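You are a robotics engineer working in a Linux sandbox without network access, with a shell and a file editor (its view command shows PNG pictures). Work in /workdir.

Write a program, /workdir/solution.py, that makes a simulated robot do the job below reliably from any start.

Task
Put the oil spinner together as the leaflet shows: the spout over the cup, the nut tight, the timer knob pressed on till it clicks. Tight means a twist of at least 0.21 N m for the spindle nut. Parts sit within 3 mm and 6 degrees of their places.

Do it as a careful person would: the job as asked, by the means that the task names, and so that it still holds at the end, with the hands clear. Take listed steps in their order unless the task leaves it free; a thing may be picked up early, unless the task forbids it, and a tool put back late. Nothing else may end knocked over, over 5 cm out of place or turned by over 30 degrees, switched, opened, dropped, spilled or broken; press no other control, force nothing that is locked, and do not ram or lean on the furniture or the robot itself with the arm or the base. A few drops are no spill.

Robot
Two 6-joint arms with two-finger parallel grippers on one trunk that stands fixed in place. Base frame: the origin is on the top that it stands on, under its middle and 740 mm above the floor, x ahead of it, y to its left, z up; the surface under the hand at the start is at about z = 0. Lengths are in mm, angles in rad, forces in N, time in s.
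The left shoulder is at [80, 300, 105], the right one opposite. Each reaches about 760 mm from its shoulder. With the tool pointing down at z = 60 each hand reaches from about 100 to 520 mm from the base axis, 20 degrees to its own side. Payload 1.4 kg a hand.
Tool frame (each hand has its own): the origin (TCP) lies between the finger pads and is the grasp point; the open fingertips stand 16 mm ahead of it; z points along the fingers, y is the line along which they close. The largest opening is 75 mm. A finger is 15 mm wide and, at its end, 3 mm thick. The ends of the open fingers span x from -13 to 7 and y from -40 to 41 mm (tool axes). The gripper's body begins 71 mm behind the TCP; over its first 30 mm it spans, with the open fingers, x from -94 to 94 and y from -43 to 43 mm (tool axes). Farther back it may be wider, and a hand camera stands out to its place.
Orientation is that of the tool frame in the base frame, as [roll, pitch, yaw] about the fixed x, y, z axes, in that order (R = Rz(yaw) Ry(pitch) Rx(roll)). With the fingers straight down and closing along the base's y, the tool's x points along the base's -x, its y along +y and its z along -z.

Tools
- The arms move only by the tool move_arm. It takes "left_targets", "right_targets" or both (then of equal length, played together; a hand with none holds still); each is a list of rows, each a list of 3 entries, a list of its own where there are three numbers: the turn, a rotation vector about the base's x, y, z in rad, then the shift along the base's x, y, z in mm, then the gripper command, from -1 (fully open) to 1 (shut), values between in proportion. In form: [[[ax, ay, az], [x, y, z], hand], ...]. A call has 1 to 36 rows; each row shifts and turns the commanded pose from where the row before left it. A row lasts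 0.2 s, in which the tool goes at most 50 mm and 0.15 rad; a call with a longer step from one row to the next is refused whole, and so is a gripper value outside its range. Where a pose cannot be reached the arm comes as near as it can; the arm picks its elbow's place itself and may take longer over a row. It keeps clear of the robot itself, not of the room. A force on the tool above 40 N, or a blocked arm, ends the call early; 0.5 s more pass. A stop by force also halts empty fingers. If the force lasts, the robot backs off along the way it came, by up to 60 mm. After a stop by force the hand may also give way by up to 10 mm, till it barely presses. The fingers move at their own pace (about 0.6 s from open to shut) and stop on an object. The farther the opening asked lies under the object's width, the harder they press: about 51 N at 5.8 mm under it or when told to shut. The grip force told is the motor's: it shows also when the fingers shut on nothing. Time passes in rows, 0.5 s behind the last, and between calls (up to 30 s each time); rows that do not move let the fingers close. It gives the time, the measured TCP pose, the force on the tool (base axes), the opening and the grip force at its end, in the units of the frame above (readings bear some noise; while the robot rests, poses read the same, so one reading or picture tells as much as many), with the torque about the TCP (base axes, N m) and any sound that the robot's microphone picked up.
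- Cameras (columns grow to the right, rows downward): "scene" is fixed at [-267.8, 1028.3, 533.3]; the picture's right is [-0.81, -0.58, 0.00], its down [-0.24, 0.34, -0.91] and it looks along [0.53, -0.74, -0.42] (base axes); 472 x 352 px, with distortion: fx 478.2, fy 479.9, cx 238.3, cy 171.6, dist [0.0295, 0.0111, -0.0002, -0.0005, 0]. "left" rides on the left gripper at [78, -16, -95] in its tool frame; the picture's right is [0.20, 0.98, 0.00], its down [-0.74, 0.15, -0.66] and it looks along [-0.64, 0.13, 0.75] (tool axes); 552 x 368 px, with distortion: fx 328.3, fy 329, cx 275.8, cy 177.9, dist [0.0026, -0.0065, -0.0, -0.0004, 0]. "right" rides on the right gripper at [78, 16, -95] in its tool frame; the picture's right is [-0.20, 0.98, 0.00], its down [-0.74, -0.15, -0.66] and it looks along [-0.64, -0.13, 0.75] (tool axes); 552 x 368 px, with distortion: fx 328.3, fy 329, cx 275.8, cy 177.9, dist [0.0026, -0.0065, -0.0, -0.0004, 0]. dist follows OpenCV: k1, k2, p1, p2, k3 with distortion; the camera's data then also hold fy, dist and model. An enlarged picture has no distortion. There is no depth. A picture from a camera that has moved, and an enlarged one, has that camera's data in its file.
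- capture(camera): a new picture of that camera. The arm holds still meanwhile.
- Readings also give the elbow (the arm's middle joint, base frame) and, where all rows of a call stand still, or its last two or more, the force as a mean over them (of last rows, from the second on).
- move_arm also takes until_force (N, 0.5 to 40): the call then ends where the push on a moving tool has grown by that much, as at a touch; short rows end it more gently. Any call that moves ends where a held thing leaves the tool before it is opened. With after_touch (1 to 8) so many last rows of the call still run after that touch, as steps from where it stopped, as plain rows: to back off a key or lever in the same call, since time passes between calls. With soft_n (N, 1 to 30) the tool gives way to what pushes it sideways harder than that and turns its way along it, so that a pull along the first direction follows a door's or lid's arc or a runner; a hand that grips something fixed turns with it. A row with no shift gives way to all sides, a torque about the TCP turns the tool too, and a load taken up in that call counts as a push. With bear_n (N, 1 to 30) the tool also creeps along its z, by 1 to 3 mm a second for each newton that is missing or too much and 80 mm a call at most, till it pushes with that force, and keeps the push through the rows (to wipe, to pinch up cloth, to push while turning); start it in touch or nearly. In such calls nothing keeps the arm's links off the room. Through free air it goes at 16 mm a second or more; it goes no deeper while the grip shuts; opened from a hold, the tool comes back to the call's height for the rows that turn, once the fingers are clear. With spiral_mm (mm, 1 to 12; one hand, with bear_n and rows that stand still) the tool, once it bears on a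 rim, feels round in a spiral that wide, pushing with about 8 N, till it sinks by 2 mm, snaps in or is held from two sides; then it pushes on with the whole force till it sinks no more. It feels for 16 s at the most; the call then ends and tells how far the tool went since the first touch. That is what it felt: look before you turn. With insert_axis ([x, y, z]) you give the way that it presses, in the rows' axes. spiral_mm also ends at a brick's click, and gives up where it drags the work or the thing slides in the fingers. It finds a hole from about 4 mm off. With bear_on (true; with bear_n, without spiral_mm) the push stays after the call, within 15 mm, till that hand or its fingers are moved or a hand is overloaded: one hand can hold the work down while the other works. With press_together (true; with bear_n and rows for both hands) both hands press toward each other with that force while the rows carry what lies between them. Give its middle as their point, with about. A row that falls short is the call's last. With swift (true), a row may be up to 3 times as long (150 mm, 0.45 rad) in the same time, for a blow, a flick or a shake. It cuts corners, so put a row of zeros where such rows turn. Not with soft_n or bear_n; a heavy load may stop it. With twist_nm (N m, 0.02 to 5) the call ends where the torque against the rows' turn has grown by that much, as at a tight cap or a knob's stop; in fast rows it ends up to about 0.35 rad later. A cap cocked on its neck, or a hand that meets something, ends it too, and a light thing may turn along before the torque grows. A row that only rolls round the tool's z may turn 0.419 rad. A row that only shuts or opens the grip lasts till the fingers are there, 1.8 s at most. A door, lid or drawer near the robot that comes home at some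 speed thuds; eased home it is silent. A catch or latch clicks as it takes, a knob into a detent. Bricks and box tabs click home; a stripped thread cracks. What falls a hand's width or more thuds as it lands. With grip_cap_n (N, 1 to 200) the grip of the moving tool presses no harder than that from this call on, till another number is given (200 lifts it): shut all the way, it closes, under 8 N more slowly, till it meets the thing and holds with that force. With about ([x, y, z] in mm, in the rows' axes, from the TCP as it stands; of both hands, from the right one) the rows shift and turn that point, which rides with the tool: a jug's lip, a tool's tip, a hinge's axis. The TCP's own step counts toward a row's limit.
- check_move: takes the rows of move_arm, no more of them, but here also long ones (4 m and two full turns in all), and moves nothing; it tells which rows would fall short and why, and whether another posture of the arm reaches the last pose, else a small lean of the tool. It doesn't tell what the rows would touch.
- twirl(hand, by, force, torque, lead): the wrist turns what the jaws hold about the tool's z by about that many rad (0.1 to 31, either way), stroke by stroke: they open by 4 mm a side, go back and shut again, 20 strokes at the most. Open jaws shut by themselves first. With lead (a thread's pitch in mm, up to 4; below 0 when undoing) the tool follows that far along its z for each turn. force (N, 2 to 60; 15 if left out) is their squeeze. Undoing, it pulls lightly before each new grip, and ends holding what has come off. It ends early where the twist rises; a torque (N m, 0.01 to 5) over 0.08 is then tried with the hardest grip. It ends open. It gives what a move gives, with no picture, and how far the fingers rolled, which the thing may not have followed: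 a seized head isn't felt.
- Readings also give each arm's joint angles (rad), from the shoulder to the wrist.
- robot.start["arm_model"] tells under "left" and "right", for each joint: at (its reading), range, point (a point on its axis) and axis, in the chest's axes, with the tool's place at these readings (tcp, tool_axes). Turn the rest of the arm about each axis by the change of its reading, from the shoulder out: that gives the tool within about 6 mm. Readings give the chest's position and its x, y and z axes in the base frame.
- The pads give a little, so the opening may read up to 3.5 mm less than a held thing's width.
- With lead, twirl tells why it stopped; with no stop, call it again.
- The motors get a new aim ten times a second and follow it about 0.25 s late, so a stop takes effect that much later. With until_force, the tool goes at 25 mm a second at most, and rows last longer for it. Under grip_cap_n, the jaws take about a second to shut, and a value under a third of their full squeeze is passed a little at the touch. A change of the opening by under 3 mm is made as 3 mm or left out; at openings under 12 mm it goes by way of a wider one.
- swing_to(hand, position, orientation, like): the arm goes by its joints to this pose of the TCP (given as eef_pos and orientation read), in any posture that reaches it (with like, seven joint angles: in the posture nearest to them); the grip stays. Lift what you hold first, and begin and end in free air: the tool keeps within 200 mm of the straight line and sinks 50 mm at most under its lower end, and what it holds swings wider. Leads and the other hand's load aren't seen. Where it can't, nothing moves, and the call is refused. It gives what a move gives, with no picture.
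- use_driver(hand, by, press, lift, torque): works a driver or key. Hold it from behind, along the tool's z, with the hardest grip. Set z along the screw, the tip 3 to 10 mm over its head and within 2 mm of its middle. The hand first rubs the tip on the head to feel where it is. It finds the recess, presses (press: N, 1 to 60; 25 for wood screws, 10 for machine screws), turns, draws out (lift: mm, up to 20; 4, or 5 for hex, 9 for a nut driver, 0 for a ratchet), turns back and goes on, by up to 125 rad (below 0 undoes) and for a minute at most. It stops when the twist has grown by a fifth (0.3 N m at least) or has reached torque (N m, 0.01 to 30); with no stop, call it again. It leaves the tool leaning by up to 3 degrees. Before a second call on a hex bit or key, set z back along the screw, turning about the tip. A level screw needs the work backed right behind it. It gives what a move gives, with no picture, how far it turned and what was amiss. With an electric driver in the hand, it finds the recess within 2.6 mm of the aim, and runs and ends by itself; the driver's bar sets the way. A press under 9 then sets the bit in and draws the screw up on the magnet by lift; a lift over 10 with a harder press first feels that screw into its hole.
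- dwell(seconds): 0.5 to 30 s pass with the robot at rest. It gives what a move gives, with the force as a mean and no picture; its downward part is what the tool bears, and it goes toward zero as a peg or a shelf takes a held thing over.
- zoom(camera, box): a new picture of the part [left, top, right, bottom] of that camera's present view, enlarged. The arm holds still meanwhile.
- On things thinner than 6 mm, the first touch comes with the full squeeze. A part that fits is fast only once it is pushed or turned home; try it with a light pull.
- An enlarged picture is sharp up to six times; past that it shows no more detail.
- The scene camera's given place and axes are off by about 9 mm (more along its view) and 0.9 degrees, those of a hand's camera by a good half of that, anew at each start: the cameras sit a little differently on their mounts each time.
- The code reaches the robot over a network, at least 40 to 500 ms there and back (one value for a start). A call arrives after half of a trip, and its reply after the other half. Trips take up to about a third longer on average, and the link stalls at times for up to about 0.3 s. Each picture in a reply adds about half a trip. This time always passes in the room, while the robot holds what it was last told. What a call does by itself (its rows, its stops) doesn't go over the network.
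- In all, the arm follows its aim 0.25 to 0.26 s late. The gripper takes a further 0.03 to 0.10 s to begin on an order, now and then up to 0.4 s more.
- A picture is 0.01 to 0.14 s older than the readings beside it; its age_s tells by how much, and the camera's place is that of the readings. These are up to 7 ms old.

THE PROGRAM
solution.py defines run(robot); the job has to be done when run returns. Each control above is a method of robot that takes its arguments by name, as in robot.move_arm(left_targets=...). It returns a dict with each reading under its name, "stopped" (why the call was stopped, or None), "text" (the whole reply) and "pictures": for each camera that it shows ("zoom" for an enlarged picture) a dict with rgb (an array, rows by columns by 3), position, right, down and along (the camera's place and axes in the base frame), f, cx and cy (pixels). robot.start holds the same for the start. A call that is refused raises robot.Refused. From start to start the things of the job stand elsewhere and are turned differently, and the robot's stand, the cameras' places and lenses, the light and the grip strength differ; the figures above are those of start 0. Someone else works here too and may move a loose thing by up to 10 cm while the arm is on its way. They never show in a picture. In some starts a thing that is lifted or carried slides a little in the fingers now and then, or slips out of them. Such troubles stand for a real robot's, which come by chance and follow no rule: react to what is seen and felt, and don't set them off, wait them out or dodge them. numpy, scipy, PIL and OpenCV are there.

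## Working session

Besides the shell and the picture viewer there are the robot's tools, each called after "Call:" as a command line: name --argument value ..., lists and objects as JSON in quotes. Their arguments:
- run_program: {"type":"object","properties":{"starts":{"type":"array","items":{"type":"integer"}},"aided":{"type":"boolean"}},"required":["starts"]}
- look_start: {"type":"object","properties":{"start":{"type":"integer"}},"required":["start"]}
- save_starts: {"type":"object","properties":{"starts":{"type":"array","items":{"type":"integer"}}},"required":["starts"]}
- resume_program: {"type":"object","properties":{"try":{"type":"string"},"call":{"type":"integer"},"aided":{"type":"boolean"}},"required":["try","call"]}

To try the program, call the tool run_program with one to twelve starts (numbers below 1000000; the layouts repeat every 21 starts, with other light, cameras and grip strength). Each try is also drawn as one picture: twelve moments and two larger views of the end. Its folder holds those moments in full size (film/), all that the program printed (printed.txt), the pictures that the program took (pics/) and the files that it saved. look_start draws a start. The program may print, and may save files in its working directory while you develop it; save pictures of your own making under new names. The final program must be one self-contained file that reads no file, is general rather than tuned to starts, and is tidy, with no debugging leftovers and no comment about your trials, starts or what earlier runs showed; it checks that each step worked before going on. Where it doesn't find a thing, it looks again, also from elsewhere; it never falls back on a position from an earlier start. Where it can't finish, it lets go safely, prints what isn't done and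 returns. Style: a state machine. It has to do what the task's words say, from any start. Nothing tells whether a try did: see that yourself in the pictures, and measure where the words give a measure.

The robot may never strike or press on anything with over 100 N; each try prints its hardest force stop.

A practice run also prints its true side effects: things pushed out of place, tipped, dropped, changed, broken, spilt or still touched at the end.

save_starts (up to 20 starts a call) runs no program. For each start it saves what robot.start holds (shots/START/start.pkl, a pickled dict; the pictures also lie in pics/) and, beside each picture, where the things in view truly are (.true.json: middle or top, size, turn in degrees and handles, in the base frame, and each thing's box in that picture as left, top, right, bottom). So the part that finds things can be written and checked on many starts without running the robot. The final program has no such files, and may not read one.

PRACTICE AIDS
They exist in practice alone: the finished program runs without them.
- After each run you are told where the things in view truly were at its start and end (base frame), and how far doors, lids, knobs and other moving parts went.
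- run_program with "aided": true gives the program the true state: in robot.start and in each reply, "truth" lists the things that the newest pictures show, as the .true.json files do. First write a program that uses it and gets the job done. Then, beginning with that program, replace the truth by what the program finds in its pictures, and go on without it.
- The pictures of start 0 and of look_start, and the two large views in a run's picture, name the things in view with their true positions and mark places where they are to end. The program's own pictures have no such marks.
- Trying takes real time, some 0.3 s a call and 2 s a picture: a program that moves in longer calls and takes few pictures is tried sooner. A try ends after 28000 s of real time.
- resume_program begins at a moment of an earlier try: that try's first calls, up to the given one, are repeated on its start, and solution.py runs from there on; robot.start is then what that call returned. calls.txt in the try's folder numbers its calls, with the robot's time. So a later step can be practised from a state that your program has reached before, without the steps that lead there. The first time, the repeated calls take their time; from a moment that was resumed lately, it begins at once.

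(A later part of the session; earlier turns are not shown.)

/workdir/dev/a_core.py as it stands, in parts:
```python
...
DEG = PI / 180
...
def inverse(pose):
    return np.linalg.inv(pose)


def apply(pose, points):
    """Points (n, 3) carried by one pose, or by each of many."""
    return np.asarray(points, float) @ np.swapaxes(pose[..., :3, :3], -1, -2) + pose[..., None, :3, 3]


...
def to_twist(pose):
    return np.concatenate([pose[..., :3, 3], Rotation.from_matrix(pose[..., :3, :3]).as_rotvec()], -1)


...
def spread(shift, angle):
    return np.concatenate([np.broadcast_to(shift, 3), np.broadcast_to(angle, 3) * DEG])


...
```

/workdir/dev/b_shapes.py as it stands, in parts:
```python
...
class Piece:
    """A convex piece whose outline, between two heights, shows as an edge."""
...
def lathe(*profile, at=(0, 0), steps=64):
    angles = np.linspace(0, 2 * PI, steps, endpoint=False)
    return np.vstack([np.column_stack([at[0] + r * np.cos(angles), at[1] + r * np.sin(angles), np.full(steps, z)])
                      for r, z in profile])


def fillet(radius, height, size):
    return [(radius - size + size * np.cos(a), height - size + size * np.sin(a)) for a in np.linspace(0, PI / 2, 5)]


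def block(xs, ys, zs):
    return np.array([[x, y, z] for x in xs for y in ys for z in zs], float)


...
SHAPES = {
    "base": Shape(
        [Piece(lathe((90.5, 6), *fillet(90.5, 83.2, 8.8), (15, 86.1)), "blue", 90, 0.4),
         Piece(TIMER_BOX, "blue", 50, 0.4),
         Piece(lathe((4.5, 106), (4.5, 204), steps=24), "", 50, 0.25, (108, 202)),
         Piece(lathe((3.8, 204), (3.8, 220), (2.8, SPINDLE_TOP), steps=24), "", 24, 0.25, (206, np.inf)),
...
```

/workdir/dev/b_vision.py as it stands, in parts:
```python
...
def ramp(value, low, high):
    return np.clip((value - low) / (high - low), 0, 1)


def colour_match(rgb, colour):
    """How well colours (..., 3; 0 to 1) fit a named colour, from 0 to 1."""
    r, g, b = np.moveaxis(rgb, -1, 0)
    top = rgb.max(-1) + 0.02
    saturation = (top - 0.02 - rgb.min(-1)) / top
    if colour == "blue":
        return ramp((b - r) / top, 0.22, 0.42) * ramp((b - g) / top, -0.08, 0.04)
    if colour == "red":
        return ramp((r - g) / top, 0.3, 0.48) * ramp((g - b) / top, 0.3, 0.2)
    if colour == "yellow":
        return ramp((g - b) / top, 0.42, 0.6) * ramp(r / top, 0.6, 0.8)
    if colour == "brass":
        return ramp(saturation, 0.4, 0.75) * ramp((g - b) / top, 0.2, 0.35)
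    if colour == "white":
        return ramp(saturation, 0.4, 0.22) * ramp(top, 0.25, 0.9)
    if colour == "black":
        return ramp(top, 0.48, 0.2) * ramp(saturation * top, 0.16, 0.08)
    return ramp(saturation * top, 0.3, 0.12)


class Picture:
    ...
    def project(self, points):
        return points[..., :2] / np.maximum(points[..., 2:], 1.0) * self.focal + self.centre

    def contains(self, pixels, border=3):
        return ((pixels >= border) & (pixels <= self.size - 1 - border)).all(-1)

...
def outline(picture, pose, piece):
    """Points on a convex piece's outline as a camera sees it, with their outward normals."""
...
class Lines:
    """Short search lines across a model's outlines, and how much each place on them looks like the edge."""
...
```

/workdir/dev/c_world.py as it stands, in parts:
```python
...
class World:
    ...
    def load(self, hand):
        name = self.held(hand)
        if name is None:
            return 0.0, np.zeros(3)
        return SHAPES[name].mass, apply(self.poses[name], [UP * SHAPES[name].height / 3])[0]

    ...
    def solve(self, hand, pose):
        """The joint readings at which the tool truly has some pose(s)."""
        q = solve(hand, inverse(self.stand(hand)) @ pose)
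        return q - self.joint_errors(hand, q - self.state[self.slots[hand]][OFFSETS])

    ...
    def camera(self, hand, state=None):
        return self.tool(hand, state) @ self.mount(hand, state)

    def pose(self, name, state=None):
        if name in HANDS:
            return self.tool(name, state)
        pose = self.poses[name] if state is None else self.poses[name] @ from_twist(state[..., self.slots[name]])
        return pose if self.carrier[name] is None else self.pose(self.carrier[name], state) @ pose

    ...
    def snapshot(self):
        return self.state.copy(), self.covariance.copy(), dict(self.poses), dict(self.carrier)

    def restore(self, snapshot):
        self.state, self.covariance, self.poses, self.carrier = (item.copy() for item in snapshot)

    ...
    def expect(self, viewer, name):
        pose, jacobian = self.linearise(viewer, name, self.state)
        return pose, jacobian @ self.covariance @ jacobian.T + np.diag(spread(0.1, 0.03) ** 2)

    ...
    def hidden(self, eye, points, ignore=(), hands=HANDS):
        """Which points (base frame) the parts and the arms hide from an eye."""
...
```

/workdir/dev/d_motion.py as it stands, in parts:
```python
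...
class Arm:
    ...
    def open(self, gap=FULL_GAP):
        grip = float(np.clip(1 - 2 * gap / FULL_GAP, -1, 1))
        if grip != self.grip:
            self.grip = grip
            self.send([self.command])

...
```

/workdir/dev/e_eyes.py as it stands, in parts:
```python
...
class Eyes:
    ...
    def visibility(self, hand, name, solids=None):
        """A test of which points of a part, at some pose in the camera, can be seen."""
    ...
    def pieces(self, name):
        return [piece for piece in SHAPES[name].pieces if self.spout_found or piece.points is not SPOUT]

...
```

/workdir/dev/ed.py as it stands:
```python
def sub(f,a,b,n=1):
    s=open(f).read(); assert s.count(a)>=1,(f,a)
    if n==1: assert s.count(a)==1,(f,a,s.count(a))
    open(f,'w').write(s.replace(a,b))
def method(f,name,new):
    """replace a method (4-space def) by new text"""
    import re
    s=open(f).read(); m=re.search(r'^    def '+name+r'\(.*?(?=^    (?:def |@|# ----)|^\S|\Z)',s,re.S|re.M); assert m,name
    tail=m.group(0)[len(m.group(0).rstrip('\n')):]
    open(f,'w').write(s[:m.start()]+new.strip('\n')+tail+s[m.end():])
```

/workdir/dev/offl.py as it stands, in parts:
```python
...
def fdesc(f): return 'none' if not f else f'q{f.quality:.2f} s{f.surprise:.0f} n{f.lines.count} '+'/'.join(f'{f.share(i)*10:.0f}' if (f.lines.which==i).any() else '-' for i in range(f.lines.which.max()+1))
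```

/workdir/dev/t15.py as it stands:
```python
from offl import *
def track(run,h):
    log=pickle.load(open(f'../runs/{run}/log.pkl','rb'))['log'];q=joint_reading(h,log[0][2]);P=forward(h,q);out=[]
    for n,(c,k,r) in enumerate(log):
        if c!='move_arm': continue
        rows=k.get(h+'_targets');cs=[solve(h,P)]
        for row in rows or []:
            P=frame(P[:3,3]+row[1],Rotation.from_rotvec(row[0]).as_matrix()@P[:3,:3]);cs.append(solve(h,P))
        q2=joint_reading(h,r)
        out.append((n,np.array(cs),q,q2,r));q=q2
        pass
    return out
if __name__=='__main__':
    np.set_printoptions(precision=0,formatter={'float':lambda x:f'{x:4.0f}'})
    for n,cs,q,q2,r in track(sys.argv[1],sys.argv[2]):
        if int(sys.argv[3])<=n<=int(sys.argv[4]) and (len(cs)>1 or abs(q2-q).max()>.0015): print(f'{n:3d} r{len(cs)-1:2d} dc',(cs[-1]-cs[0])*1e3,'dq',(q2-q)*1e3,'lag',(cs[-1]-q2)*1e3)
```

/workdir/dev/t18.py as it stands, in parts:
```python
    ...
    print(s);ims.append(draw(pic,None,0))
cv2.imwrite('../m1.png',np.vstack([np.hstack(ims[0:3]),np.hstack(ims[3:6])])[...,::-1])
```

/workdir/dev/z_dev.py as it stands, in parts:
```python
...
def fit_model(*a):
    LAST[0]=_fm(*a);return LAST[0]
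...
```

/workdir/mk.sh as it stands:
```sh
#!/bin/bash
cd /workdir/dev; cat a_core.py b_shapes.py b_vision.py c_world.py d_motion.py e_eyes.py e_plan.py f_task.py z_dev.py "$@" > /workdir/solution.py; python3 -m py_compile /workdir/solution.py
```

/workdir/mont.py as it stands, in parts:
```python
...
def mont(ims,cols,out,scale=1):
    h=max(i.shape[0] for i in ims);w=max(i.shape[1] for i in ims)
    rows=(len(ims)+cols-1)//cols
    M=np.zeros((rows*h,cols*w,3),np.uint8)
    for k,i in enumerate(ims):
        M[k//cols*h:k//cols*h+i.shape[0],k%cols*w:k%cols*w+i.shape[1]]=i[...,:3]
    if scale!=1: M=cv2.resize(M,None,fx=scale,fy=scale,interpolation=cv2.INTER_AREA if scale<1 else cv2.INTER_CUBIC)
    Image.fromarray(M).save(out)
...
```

View /workdir/start0/pics/000_scene.png

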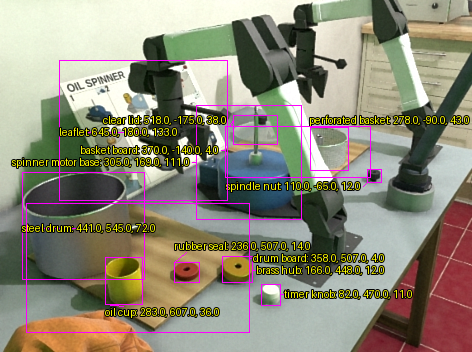

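```bash
cd /workdir/dev; cat t20.py t5.py; cat off.py; tail -5 t15.py; python3 - <<'E'
import json,glob
d=json.load(open('/workdir/shots/0/pics/000_scene.true.json')) if glob.glob('/workdir/shots/0/pics/000_scene.true.json') else None
print(json.dumps(d)[:2500])
E
```

```text
from offl import *
import re,itertools
rec=pickle.load(open('../runs/015_start8/rec.pkl','rb'));bad=[];good=[]
for h,Q,t in rec:
    m=re.search(r'row (\d+): ([^;]*); short by ([\d.]+)',t);k=int(m[1]) if m else len(Q)
    if k<=14: continue
    pts,rad,tc=arm_spheres(h,Q,75,MNT[h]);sh,el=chain(h,Q)[1][:2];pole=(np.hypot(pts[...,0]+np.maximum(pts[...,2]-60,0)*.15,pts[...,1])-rad).min(1)-55
    P=pts[:,:tc]-root(h)*[1,1,0];U=np.stack([sh+s*(el-sh) for s in (0,.25,.5)],1);du=(np.linalg.norm(pts[:,:tc,None]-U[:,None],axis=-1).min(-1)-rad[:tc]).min(1)
    if m and pole[k]>15: bad.append((P[k],du[k],float(m[3]),Q[k]))
    good.append((P[k-1],du[k-1]))
rad=rad[:tc];Pb=np.array([b[0] for b in bad]);Db=np.array([b[1] for b in bad]);S=np.array([b[2] for b in bad]);Pg=np.array([g[0] for g in good]);Dg=np.array([g[1] for g in good])
def cl(P,D,R,H,Ru,box):
    out=(np.maximum(abs(P[...,0]),abs(P[...,1])) if box else np.hypot(P[...,0],P[...,1]))-R;ov=P[...,2]-H
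    return np.minimum(((np.hypot(np.maximum(out,0),np.maximum(ov,0))+np.minimum(np.maximum(out,ov),0))-rad).min(1),D-Ru)
res=[]
for R,H,Ru,box in itertools.product(range(50,105,3),range(10,110,10),range(52,72,2),(0,1)):
    b=cl(Pb,Db,R,H,Ru,box);g=cl(Pg,Dg,R,H,Ru,box)
    res.append((np.maximum(b+3,0).sum()*4+np.maximum(-g,0).sum()*.3,R,H,Ru,box,b.max(),np.percentile(g,[5,25,50])))
for r in sorted(res,key=lambda r:r[0])[:5]+sorted([r for r in res if r[4]==0],key=lambda r:r[0])[:3]: print(r)
from off import *
exec(open('e_plan.py').read())
for s in STARTS[int(sys.argv[1])::2]:
    w=layout(s);P=Planner(w);out=f'{s} {round(yaw_of(w.pose("base"))/DEG)}:';t=time.time()
    for name in sys.argv[2].split(','):
        if name not in w.poses: out+=f' {name}?';continue
        p=P.plan(name)
        if p is None: out+=f' {name} NONE;'
        else:
            al=np.arctan2(p.grasp[2,0]*-1,-p.grasp[2,2])/DEG
            out+=f' {name} {p.hand[0]}{al:.0f} m{p.margin:.0f}'+('' if p.rest is None else f' via{p.rest[:3,3].round().astype(int)}')+';'
        if name!='knob': w.put(name,w.pose('base')@seat_of(name),np.zeros(6),'base')
    print(out,f'{time.time()-t:.0f}s',flush=True)
import json,pickle,sys,time
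for f in 'a_core b_shapes b_vision c_world'.split(): exec(open(f+'.py').read())
np.set_printoptions(precision=1,suppress=True,linewidth=170)
MNT={h:frame([78,-16*SIDE[h],-95.4],Rotation.from_rotvec(v).as_matrix()) for h,v in (('left',[-.5993,-.4879,1.3043]),('right',[-.5147,-.6326,1.6904]))}
NM={'base':'base','cup':'cup','drum':'drum','seal':'seal','hub':'hub','basket':'basket','nut':'nut','lid':'lid','knob':'knob'}
def truthpose(t):
    n=t['name'].split()[-1];c=np.array(t['centre'],float);y=t['yaw']*DEG
    if n=='base': return frame([c[0],c[1],0],turn(2,y))@frame([10,0,0])
    c[2]-=t['size'][2]/2
    if n=='drum': return frame(c,turn(2,y+PI))@frame([-19,0,0])
    return frame(c)
def layout(s):
    w=World(MNT,{h:np.array([0,.44,1.33,1.38,0,0]) for h in HANDS})
    for h in HANDS: w.read(h,solve(h,frame([200,420*SIDE[h],420],attitude(SIDE[h]*.6,70*DEG))),75)
    for c in ['scene','left','right']:
        for t in json.load(open(f'../shots/{s}/pics/000_{c}.true.json'))['things']:
            n=t['name'].split()[-1]
            if n in SHAPES: w.put(n,truthpose(t),spread(1,1))
    return w
STARTS=[0,1,2,3,5,6,7,8,10,13,14,15,17,18,19]
    return out
if __name__=='__main__':
    np.set_printoptions(precision=0,formatter={'float':lambda x:f'{x:4.0f}'})
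    for n,cs,q,q2,r in track(sys.argv[1],sys.argv[2]):
        if int(sys.argv[3])<=n<=int(sys.argv[4]) and (len(cs)>1 or abs(q2-q).max()>.0015): print(f'{n:3d} r{len(cs)-1:2d} dc',(cs[-1]-cs[0])*1e3,'dq',(q2-q)*1e3,'lag',(cs[-1]-q2)*1e3)
{"time_s": 0.0, "things": [{"name": "spinner motor base", "centre": [305.0, 169.0, 111.0], "size": [313.0, 184.0, 222.0], "yaw": 4.0, "tilt": 0, "foot_top_z": [0.0, 222.0], "box": [196, 105, 301, 219]}, {"name": "steel drum", "centre": [441.0, 545.0, 72.0], "size": [218.0, 180.0, 128.0], "yaw": 77.0, "tilt": 0, "foot_top_z": [8.0, 136.0], "box": [22, 172, 144, 279]}, {"name": "perforated basket", "centre": [278.0, -90.0, 43.0], "size": [150.0, 150.0, 70.0], "yaw": -90.0, "tilt": 0, "foot_top_z": [8.0, 78.0], "box": [310, 127, 348, 170]}, {"name": "rubber seal", "centre": [236.0, 507.0, 14.0], "size": [44.0, 42.0, 12.0], "yaw": -103.0, "tilt": 0, "foot_top_z": [8.0, 20.0], "box": [174, 262, 199, 282]}, {"name": "brass hub", "centre": [166.0, 448.0, 12.0], "size": [54.0, 54.0, 16.0], "yaw": -12.0, "tilt": 10, "foot_top_z": [-1.0, 26.0], "box": [222, 256, 252, 282]}, {"name": "oil cup", "centre": [283.0, 607.0, 36.0], "size": [56.0, 55.0, 56.0], "yaw": 72.0, "tilt": 0, "foot_top_z": [8.0, 64.0], "box": [105, 257, 142, 304]}, {"name": "clear lid", "centre": [518.0, -175.0, 38.0], "size": [184.0, 184.0, 60.0], "yaw": 60.0, "tilt": 0, "foot_top_z": [8.0, 68.0], "box": [233, 115, 277, 144]}, {"name": "spindle nut", "centre": [110.0, -65.0, 12.0], "size": [32.0, 32.0, 24.0], "yaw": 103.0, "tilt": 0, "foot_top_z": [0.0, 24.0], "box": [367, 169, 381, 182]}, {"name": "timer knob", "centre": [82.0, 470.0, 11.0], "size": [30.0, 30.0, 21.0], "yaw": 141.0, "tilt": 0, "foot_top_z": [0.0, 21.0], "box": [261, 284, 280, 305]}, {"name": "basket board", "centre":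 [370.0, -140.0, 4.0], "size": [260.0, 340.0, 8.0], "yaw": -90.0, "tilt": 0, "foot_top_z": [0.0, 8.0], "box": [225, 126, 370, 177]}, {"name": "drum board", "centre": [358.0, 507.0, 4.0], "size": [260.0, 340.0, 8.0], "yaw": -90.0, "tilt": 0, "foot_top_z": [0.0, 8.0], "box": [26, 203, 249, 332]}, {"name": "leaflet", "centre": [645.0, 180.0, 133.0], "size": [420.0, 193.0, 265.0], "yaw": -90.0, "tilt": 0, "foot_top_z": [0.0, 265.0], "box": [59, 60, 227, 200]}]}
```

```bash
cd /workdir; cat mont.py; cat dev/offl.py dev/t8.py; python3 mont.py m1.png runs/013_start8/o089r.jpg runs/013_start8/o090l.jpg runs/013_start8/o153r.jpg runs/013_start8/o154l.jpg 2>&1 | tail -3
```

```text
import sys,pickle,numpy as np,cv2,json,glob
from PIL import Image
def mont(ims,cols,out,scale=1):
    h=max(i.shape[0] for i in ims);w=max(i.shape[1] for i in ims)
    rows=(len(ims)+cols-1)//cols
    M=np.zeros((rows*h,cols*w,3),np.uint8)
    for k,i in enumerate(ims):
        M[k//cols*h:k//cols*h+i.shape[0],k%cols*w:k%cols*w+i.shape[1]]=i[...,:3]
    if scale!=1: M=cv2.resize(M,None,fx=scale,fy=scale,interpolation=cv2.INTER_AREA if scale<1 else cv2.INTER_CUBIC)
    Image.fromarray(M).save(out)
if __name__=='__main__':
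    out=sys.argv[1];cols=int(sys.argv[2]);sc=float(sys.argv[3])
    mont([np.array(Image.open(f).convert('RGB')) for f in sys.argv[4:]],cols,out,sc)
from off import *
for f in 'd_motion e_eyes'.split(): exec(open(f+'.py').read())
import glob
sys.path.insert(0,'..');from mont import mont
class FR: pass
def load(d):
    D=pickle.load(open(d+'/log.pkl','rb'));log=D['log'];w=World(D['mounts'],{h:joint_reading(h,log[0][2]) for h in HANDS});r=FR();r.start=log[0][2]
    e=Eyes(r,w,None,np.random.default_rng(0));truth={}
    for _,_,rep in log:
        for t in rep.get('truth',[]): truth.setdefault(t['name'].split()[-1],t)
    def pics():
        seen=set()
        for n,h,snap,j,g in D['pics']:
            if n in seen: continue
            seen.add(n)
            w.restore(snap);w.joints=dict(j);w.gap=dict(g);p=log[n][2]['pictures'];yield n,Picture(h,p.get('zoom',p.get(h)))
    return D,w,e,truth,pics
def draw(pic,fit,col,txt=None):
    if not hasattr(pic,'im'): pic.im=(pic.rgb**.8*255).astype(np.uint8).copy()
    if fit:
        P=pic.project(apply(fit.pose,fit.lines.points))
        for u,wt in zip(P,fit.weight): cv2.circle(pic.im,tuple(np.int32(u*8)),9,col if wt>.3 else (255,0,0),-1,cv2.LINE_AA,3)
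        if txt: cv2.putText(pic.im,txt,tuple(np.int32(P.mean(0))),0,.45,(255,255,0),1,cv2.LINE_AA)
    return pic.im
def fdesc(f): return 'none' if not f else f'q{f.quality:.2f} s{f.surprise:.0f} n{f.lines.count} '+'/'.join(f'{f.share(i)*10:.0f}' if (f.lines.which==i).any() else '-' for i in range(f.lines.which.max()+1))
# replay the EKF with spotting
from offl import *
for d in sorted(glob.glob('../runs/01[01]_start*'))[int(sys.argv[1])::2]:
    D,w,e,T,pics=load(d);out=d[-7:];nf=0
    for n,(c,k,r) in enumerate(D['log']):
        if c in('start','move_arm'):
            for h in HANDS: w.read(h,joint_reading(h,r),r[h+'_finger_gap'])
        if c=='start':
            for h in HANDS: e.calibrate_mount(e.blank[h])
        if c=='capture':
            pic=Picture(k['camera'],r['pictures'][k['camera']]);e.calibrate_mount(pic)
            fits=e.track_all(pic);out+=f'\n  #{n}{pic.hand[0]} '+' '.join(f'{a}(q{f.quality:.1f} s{f.surprise:.0f})' for a,f in fits.items())
            h=e.spot(pic,[a for a in SHAPES if not e.sure(a)] if 'base' in w.poses else ['base']);out+=f' hints {[(a,round(float(b),1)) for a,b,_ in h]}'*bool(h)
    if len(sys.argv)<3: out=out.split('\n')[0]
    print(out+'   '+' '.join(f'{a}{(w.position(a)-truthpose(T[a])[:3,3]).round().astype(int)}' if a in w.poses else a+'?' for a in SHAPES if a in T),flush=True)
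    out=sys.argv[1];cols=int(sys.argv[2]);sc=float(sys.argv[3])
                         ~~~^^^^^^^^^^^^^
ValueError: invalid literal for int() with base 10: 'runs/013_start8/o089r.jpg'
```

```bash
cd /workdir; python3 mont.py m1.png 2 1 runs/013_start8/o089r.jpg runs/013_start8/o090l.jpg runs/013_start8/o153r.jpg runs/013_start8/o154l.jpg 2>&1 | tail -3
```

```text
(no output)
```

View /workdir/m1.png

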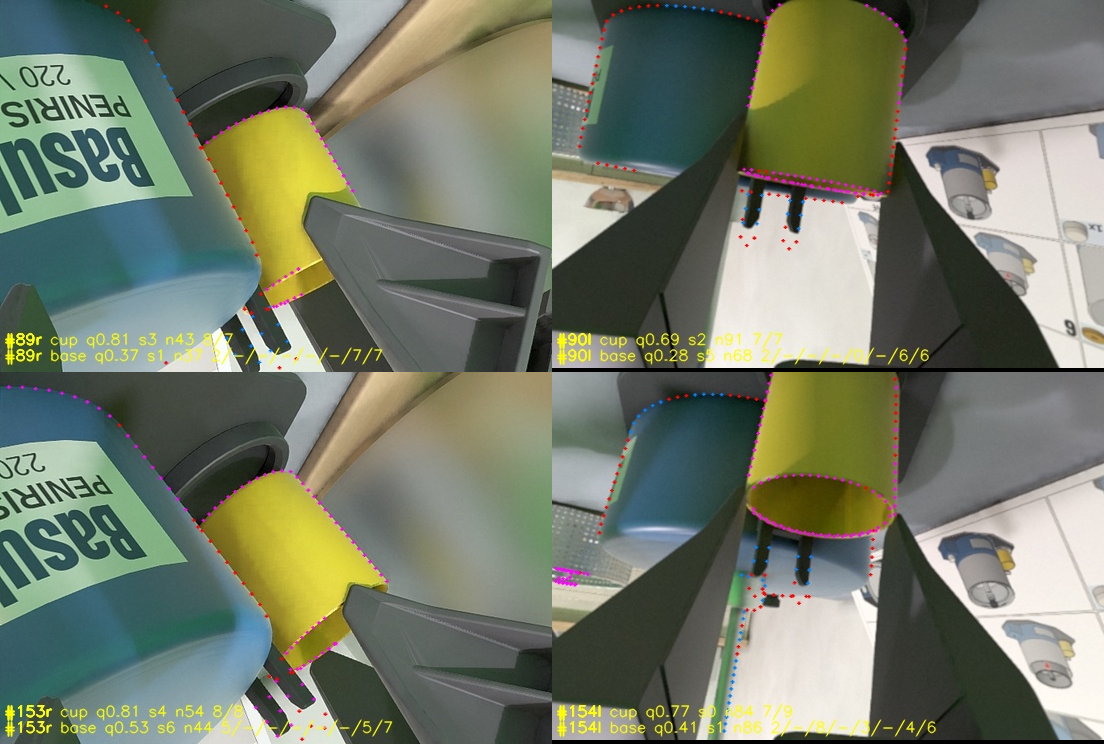

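```bash
cd /workdir; python3 - <<'E'
import json,glob,collections
S=collections.defaultdict(set)
for f in glob.glob('shots/*/pics/*.true.json'):
    for t in json.load(open(f))['things']: S[t['name']].add(tuple(t['size']))
for k,v in S.items(): print(k,sorted(v)[:6])
E
cat > dev/t21.py <<'E'
from offl import *
ims=[]
for d in sys.argv[1:]:
    D,w,e,T,pics=load('../runs/'+d);c=[]
    for n,p in pics():
        if 'base' not in w.poses or w.carrier.get('drum')=='base' or n<20: continue
        cam=inverse(w.camera(p.hand))@w.pose('base');q=apply(cam,[[-94,0,100]]);u=p.project(q)[0];sc=p.focal[0]/q[0,2]
        if q[0,2]>0 and p.contains(u,30) and not w.hidden(w.camera(p.hand)[None,:3,3],apply(w.pose('base'),[[-94,0,104]]),['base'])[0]:
            f=fit_model(p,cam,w.expect(p.hand,'base')[1]*1.5,e.pieces('base')[:6],e.visibility(p.hand,'base'),e.rng)
            if f and f.quality>.5: c.append((sc*np.sqrt(1-(q[0]@cam[:3,2]/np.linalg.norm(q))**2),n,p,f.pose,u,sc))
    for _,n,p,cam,u,sc in sorted(c,key=lambda r:-r[0])[:3]:
        k=6/sc;M=np.array([[k,0,180-k*u[0]],[0,k,180-k*u[1]]]);im=(cv2.warpAffine(p.rgb,M,(360,360),flags=cv2.INTER_CUBIC).clip(0,1)**.7*255).astype(np.uint8)
        for y in(-10.3,10.3):
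            for z in (84,94,99,104,109):
                v=p.project(apply(cam,[[-94.2,y,z]]))[0];cv2.circle(im,tuple(np.int32(M@[*v,1])),2,(255,0,0) if z==109 else (255,255,0),-1)
        cv2.putText(im,f'{d} {n} {sc:.1f}',(4,350),0,.5,(255,0,255),1);ims.append(im)
mont(ims,3,'../m1.png')
E
cd dev; OMP_NUM_THREADS=1 python3 t21.py 013_start8 013_start0 013_start17
```

```text
Traceback (most recent call last):
  File "<stdin>", line 4, in <module>
KeyError: 'size'
```

View /workdir/m1.png

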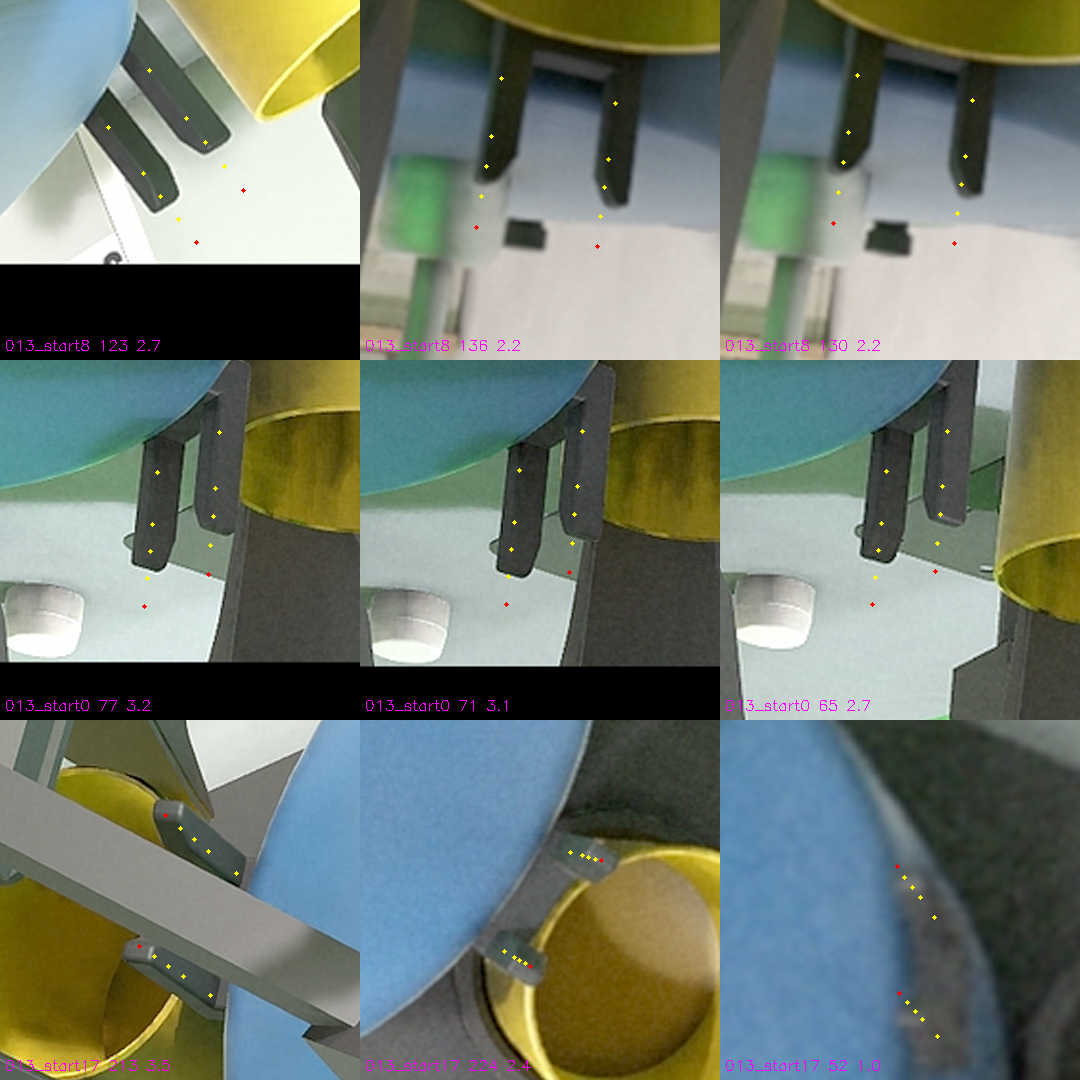

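```bash
cd /workdir; python3 - <<'E'
import json,glob,collections
S=collections.defaultdict(lambda:collections.defaultdict(set))
for f in glob.glob('shots/*/pics/*.true.json'):
    for t in json.load(open(f))['things']:
        if 'size' in t: S[t['name']][tuple(t['size'])].add(int(f.split('/')[1]))
        else: S[t['name']][str(list(t))].add(0)
for k,v in S.items(): print(k,{a:sorted(b) for a,b in v.items()})
E
```

```text
spinner motor base {(313.0, 184.0, 222.0): [0, 1, 2, 3, 5, 6, 7, 8, 10, 13, 14, 15, 17, 18, 19]}
steel drum {(218.0, 180.0, 128.0): [0, 1, 2, 3, 5, 6, 7, 8, 10, 13, 14, 15, 17, 18, 19]}
perforated basket {(150.0, 150.0, 70.0): [0, 1, 2, 3, 5, 6, 7, 8, 10, 13, 14, 15, 17, 18, 19]}
rubber seal {(44.0, 42.0, 12.0): [0, 1, 3, 5, 6, 8, 10, 13, 15, 17, 18, 19]}
brass hub {(54.0, 54.0, 16.0): [0, 1, 2, 3, 5, 6, 7, 8, 10, 13, 14, 15, 17, 18, 19]}
oil cup {(56.0, 55.0, 56.0): [0, 1, 2, 3, 5, 6, 7, 8, 10, 14, 15, 17, 19]}
clear lid {(184.0, 184.0, 60.0): [0, 1, 2, 3, 5, 6, 7, 8, 10, 13, 14, 15, 17, 18, 19]}
spindle nut {(32.0, 32.0, 24.0): [0, 1, 2, 3, 5, 6, 7, 8, 10, 13, 14, 15, 17, 19]}
timer knob {(30.0, 30.0, 21.0): [0, 1, 2, 3, 5, 6, 7, 8, 10, 13, 14, 15, 17, 18, 19]}
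drum board {(260.0, 340.0, 8.0): [0, 1, 2, 3, 5, 6, 7, 8, 10, 13, 14, 15, 17, 18, 19]}
basket board {(260.0, 340.0, 8.0): [0, 1, 2, 3, 5, 6, 7, 8, 10, 13, 14, 15, 17, 18, 19]}
leaflet {(420.0, 193.0, 265.0): [0, 1, 2, 3, 5, 7, 8, 10, 13, 14, 17, 18, 19]}
orange t-shirt {"['name', 'centre', 'corners', 'top_z', 'own_corners', 'lies_open', 'neck', 'box']": [0], "['name', 'centre', 'corners', 'top_z', 'own_corners', 'lies_open', 'neck']": [0]}
folded blue t-shirt {(189.0, 229.0, 21.0): [3, 10, 13, 14, 15, 17, 18]}
bamboo cane {(320.0, 11.0, 11.0): [2, 7, 19]}
white cloth {"['name', 'centre', 'corners', 'top_z', 'own_corners', 'lies_open']": [0], "['name', 'centre', 'corners', 'top_z', 'own_corners', 'lies_open', 'box']": [0]}
slatted board {(290.0, 453.0, 30.0): [6, 15]}
top rail {(296.0, 26.0, 12.0): [19]}
jar {(52.0, 52.0, 100.0): [7]}
teal towel {"['name', 'centre', 'corners', 'top_z', 'own_corners', 'lies_open', 'box']": [0], "['name', 'centre', 'corners', 'top_z', 'own_corners', 'lies_open']": [0]}
```

```bash
cd /workdir/dev; cat > t22.py <<'E'
from offl import *
ims=[]
tx=[float(v) for v in sys.argv[1].split(',')]
for d in sys.argv[2:]:
    D,w,e,T,pics=load('../runs/'+d);c=[]
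    for n,p in pics():
        if 'base' not in w.poses or w.carrier.get('drum')=='base' or n<12: continue
        cam=inverse(w.camera(p.hand))@w.pose('base');q=apply(cam,[tx[:3]]);u=p.project(q)[0];sc=p.focal[0]/q[0,2]
        if q[0,2]>0 and p.contains(u,20) and not w.hidden(w.camera(p.hand)[None,:3,3],apply(w.pose('base'),[tx[:3]]),['base'])[0]:
            f=fit_model(p,cam,w.expect(p.hand,'base')[1]*1.5,e.pieces('base'),e.visibility(p.hand,'base'),e.rng)
            if f and f.quality>.4: c.append((sc*np.sqrt(1-(q[0]@cam[:3,2]/np.linalg.norm(q))**2),n,p,f,u,sc,np.arcsin(-q[0]@cam[:3,2]/np.linalg.norm(q))))
    c=sorted(c,key=lambda r:-r[0]);pick=[]
    for r in c:
        if all(abs(r[6]-o[6])>.1 for o in pick): pick.append(r)
    for _,n,p,f,u,sc,sl in pick[:2]:
        k=tx[3]/sc;M=np.array([[k,0,300-k*u[0]],[0,k,220-k*u[1]]]);im=(cv2.warpAffine(p.rgb,M,(600,440),flags=cv2.INTER_CUBIC).clip(0,1)**.7*255).astype(np.uint8)
        for pc in SHAPES['base'].pieces:
            pc2=Piece(pc.points,'',200,.2,pc.heights)
            for v in p.project(apply(f.pose,outline(p,f.pose,pc2)[0])): cv2.circle(im,tuple(np.int32(M@[*v,1])),1,(255,0,0),-1)
        cv2.putText(im,f'{d} {n} {sc:.1f} slope {sl/DEG:.0f} '+fdesc(f),(4,430),0,.5,(255,0,255),1);ims.append(im)
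mont(ims,2,'../m1.png')
E
OMP_NUM_THREADS=1 python3 t22.py -45,0,104,3 013_start8 013_start0 013_start17
```

```text
(no output)
```

View /workdir/m1.png

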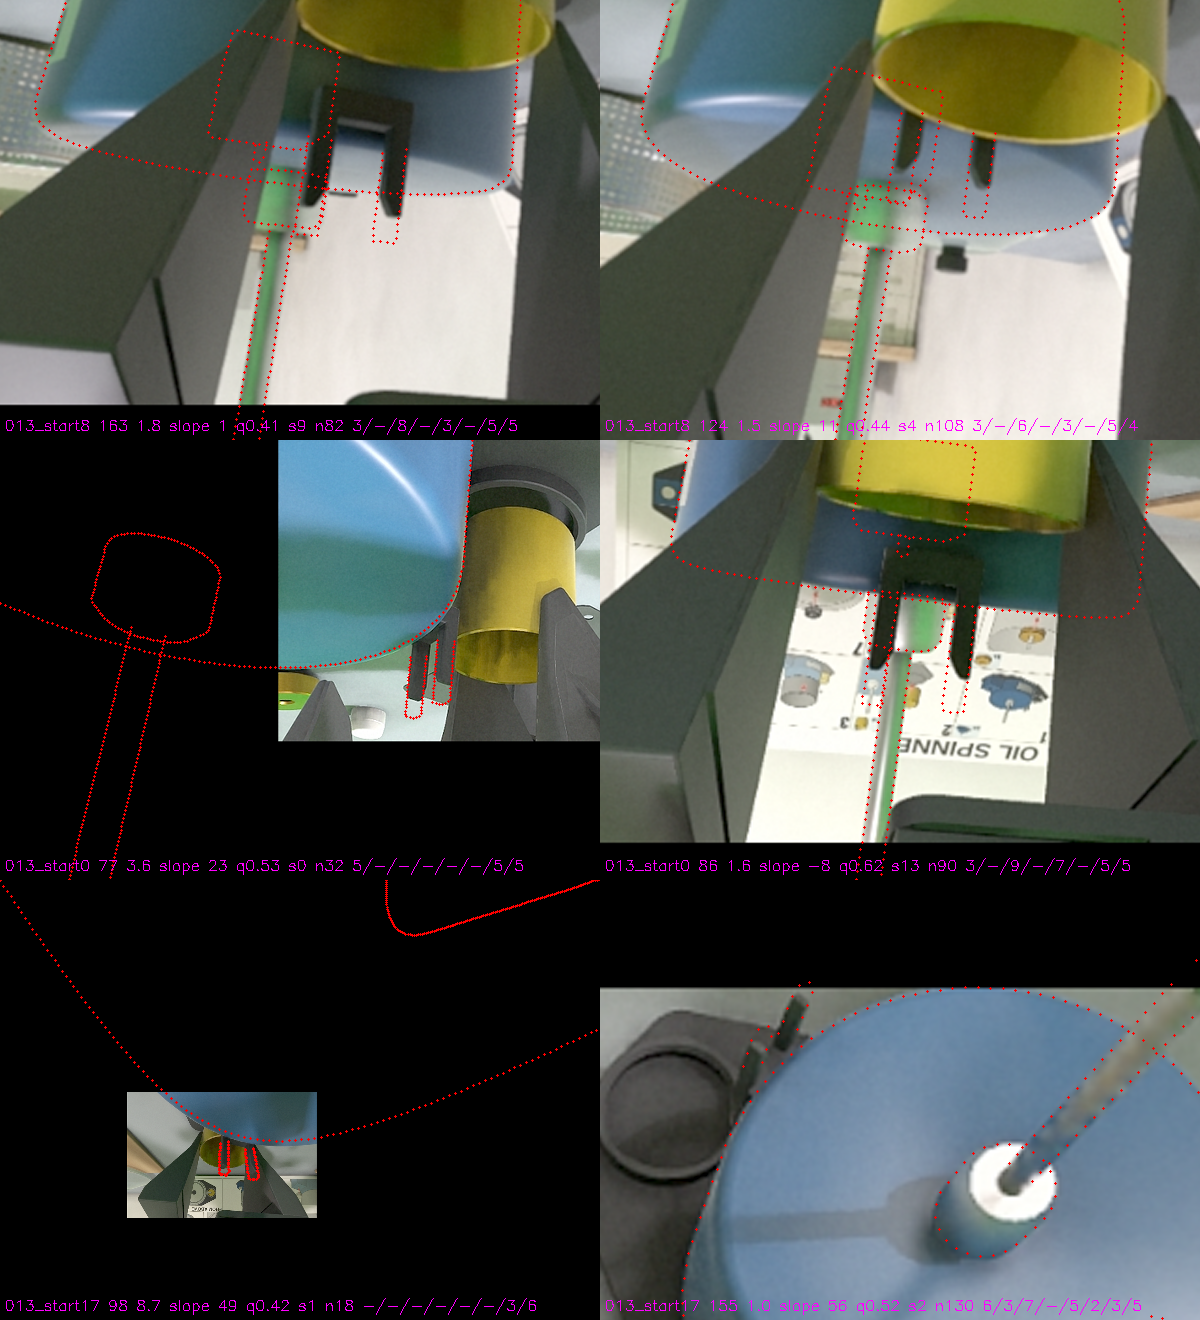

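```bash
cd /workdir/dev; python3 - <<'E'
from ed import *
sub('b_vision.py','ramp((b - g) / top, -0.08, 0.04)','ramp((b - g) / top, -0.25, -0.1)')
E
cat > t23.py <<'E'
from offl import *
from scipy.optimize import least_squares
def prong(p,s): # x0,x1,yc,hw,top,chamfer
    x0,x1,yc,hw,top,ch=p
    return np.vstack([block((x0,x1),(s*(yc-hw),s*(yc+hw)),(70,top-6)),block((x0,x1),(s*(yc-hw+ch),s*(yc+hw)),[top])])
def pieces(p):
    R,H,F,C,rb,hb,bb=p[6:13];P=list(SHAPES['base'].pieces)
    P[0]=Piece(lathe((R,8),*fillet(R,H,F),(15,C)),'blue',90,.4)
    P[4]=Piece(lathe((rb,86),(rb,hb-bb),(rb-bb,hb)),'',20,.4)
    P[6:8]=[Piece(prong(p[:6],s),'black',14,.4,(84,np.inf)) for s in(-1,1)]
    P[2]=Piece(lathe((p[13],106),(p[13],204),steps=24),'',50,.25,(110,202))
    P[3]=Piece(lathe((p[14],204),(p[14],220),(p[14]-1,222),steps=24),'',24,.25,(206,np.inf))
    return P
p=np.array([-100,-93,10.3,2.5,101,2,90.5,83.2,8.8,86.1,14.8,106,1,4.5,3.8]);obs=[]
for d in sys.argv[1:]:
    D,w,e,T,pics=load('../runs/'+d)
    for n,pic in pics():
        if 'base' not in w.poses or w.carrier.get('drum') in('base','left','right') or n<10: continue
        g,cov=w.expect(pic.hand,'base');cov=cov*2+np.diag(spread(1,.3)**2)
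        f=fit_model(pic,g,cov,pieces(p),e.visibility(pic.hand,'base'),e.rng)
        if f and f.quality>.45 and f.lines.count>45: obs.append([pic,g,cov,f.pose,w.snapshot(),dict(w.joints),dict(w.gap),w,e])
print(len(obs))
for it in range(4):
    Hs=np.eye(len(p))/3**2;b=np.zeros(len(p));qs=[]
    for o in obs:
        pic,g,cov,pose,snap,j,gp,w,e=o;w.restore(snap);w.joints=j;w.gap=gp;P=pieces(p)
        f=fit_model(pic,g,cov,P,e.visibility(pic.hand,'base'),e.rng)
        if not f: continue
        L=Lines(pic,f.pose,P,e.visibility(pic.hand,'base'),cov*1e-4,8)
        if L.count<30: continue
        od=L.strength*np.exp(-.5*(L.offsets/(2.5*L.noise[:,None]))**2);k=od.argmax(1).clip(1,len(L.offsets)-2);r=np.arange(L.count);wt=od[r,k]/L.noise**2
        a,c,dd=(L.slope[r,k+i] for i in(-1,0,1));fo=L.offsets[k]+np.clip((dd-a)/(2*(2*c-a-dd)+1e-9),-.5,.5)
        def sup(P):
            out=np.zeros(L.count)
            for i,pc in enumerate(P):
                m=L.which==i
                if m.any(): out[m]=(L.normals[m]@pic.project(apply(f.pose,pc.points)).T).max(1)
            return out
        s0=sup(P);J=np.array([(sup(pieces(p+.2*v))-s0)/.2 for v in np.eye(len(p))]).T
        A=np.hstack([J,L.jacobian]);Hh=(A.T*wt)@A/3;bb=(A.T*wt)@fo/3;n=len(p);Pi=np.linalg.inv(cov);Hh[n:,n:]+=Pi;bb[n:]+=Pi@to_twist(inverse(f.pose)@g)
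        K=Hh[:n,n:]@np.linalg.inv(Hh[n:,n:]);Hs+=Hh[:n,:n]-K@Hh[n:,:n];b+=bb[:n]-K@bb[n:];qs.append(f.quality)
    p=p+np.linalg.solve(Hs,b)*1.3;print(np.round(p,1),np.mean(qs).round(3),flush=True)
print(np.sqrt(np.diag(np.linalg.inv(Hs))).round(2))
E
OMP_NUM_THREADS=2 timeout 400 python3 t23.py 013_start8 013_start0 013_start17 013_start3
```

```text
54
[-96.2 -91.8  10.    2.4 102.5   2.   90.3  83.2   8.7  84.8  14.9 106.9   2.7   4.7   3.6] 0.618
[-96.1 -91.4  10.2   2.5 102.4   2.5  90.2  83.3   8.8  83.3  15.  107.4   3.4   4.7   3.6] 0.635
[-96.  -91.4  10.1   2.5 102.7   2.9  90.2  83.    7.7  83.3  15.1 107.9   3.8   4.7   3.6] 0.637
[-96.1 -91.4  10.1   2.5 102.9   3.6  90.2  84.4   9.   83.3  15.1 109.    4.6   4.7   3.6] 0.648
[0.2 0.2 0.1 0.1 0.3 1.2 0.1 1.  1.7 3.  0.1 0.3 0.5 0.  0.1]
```

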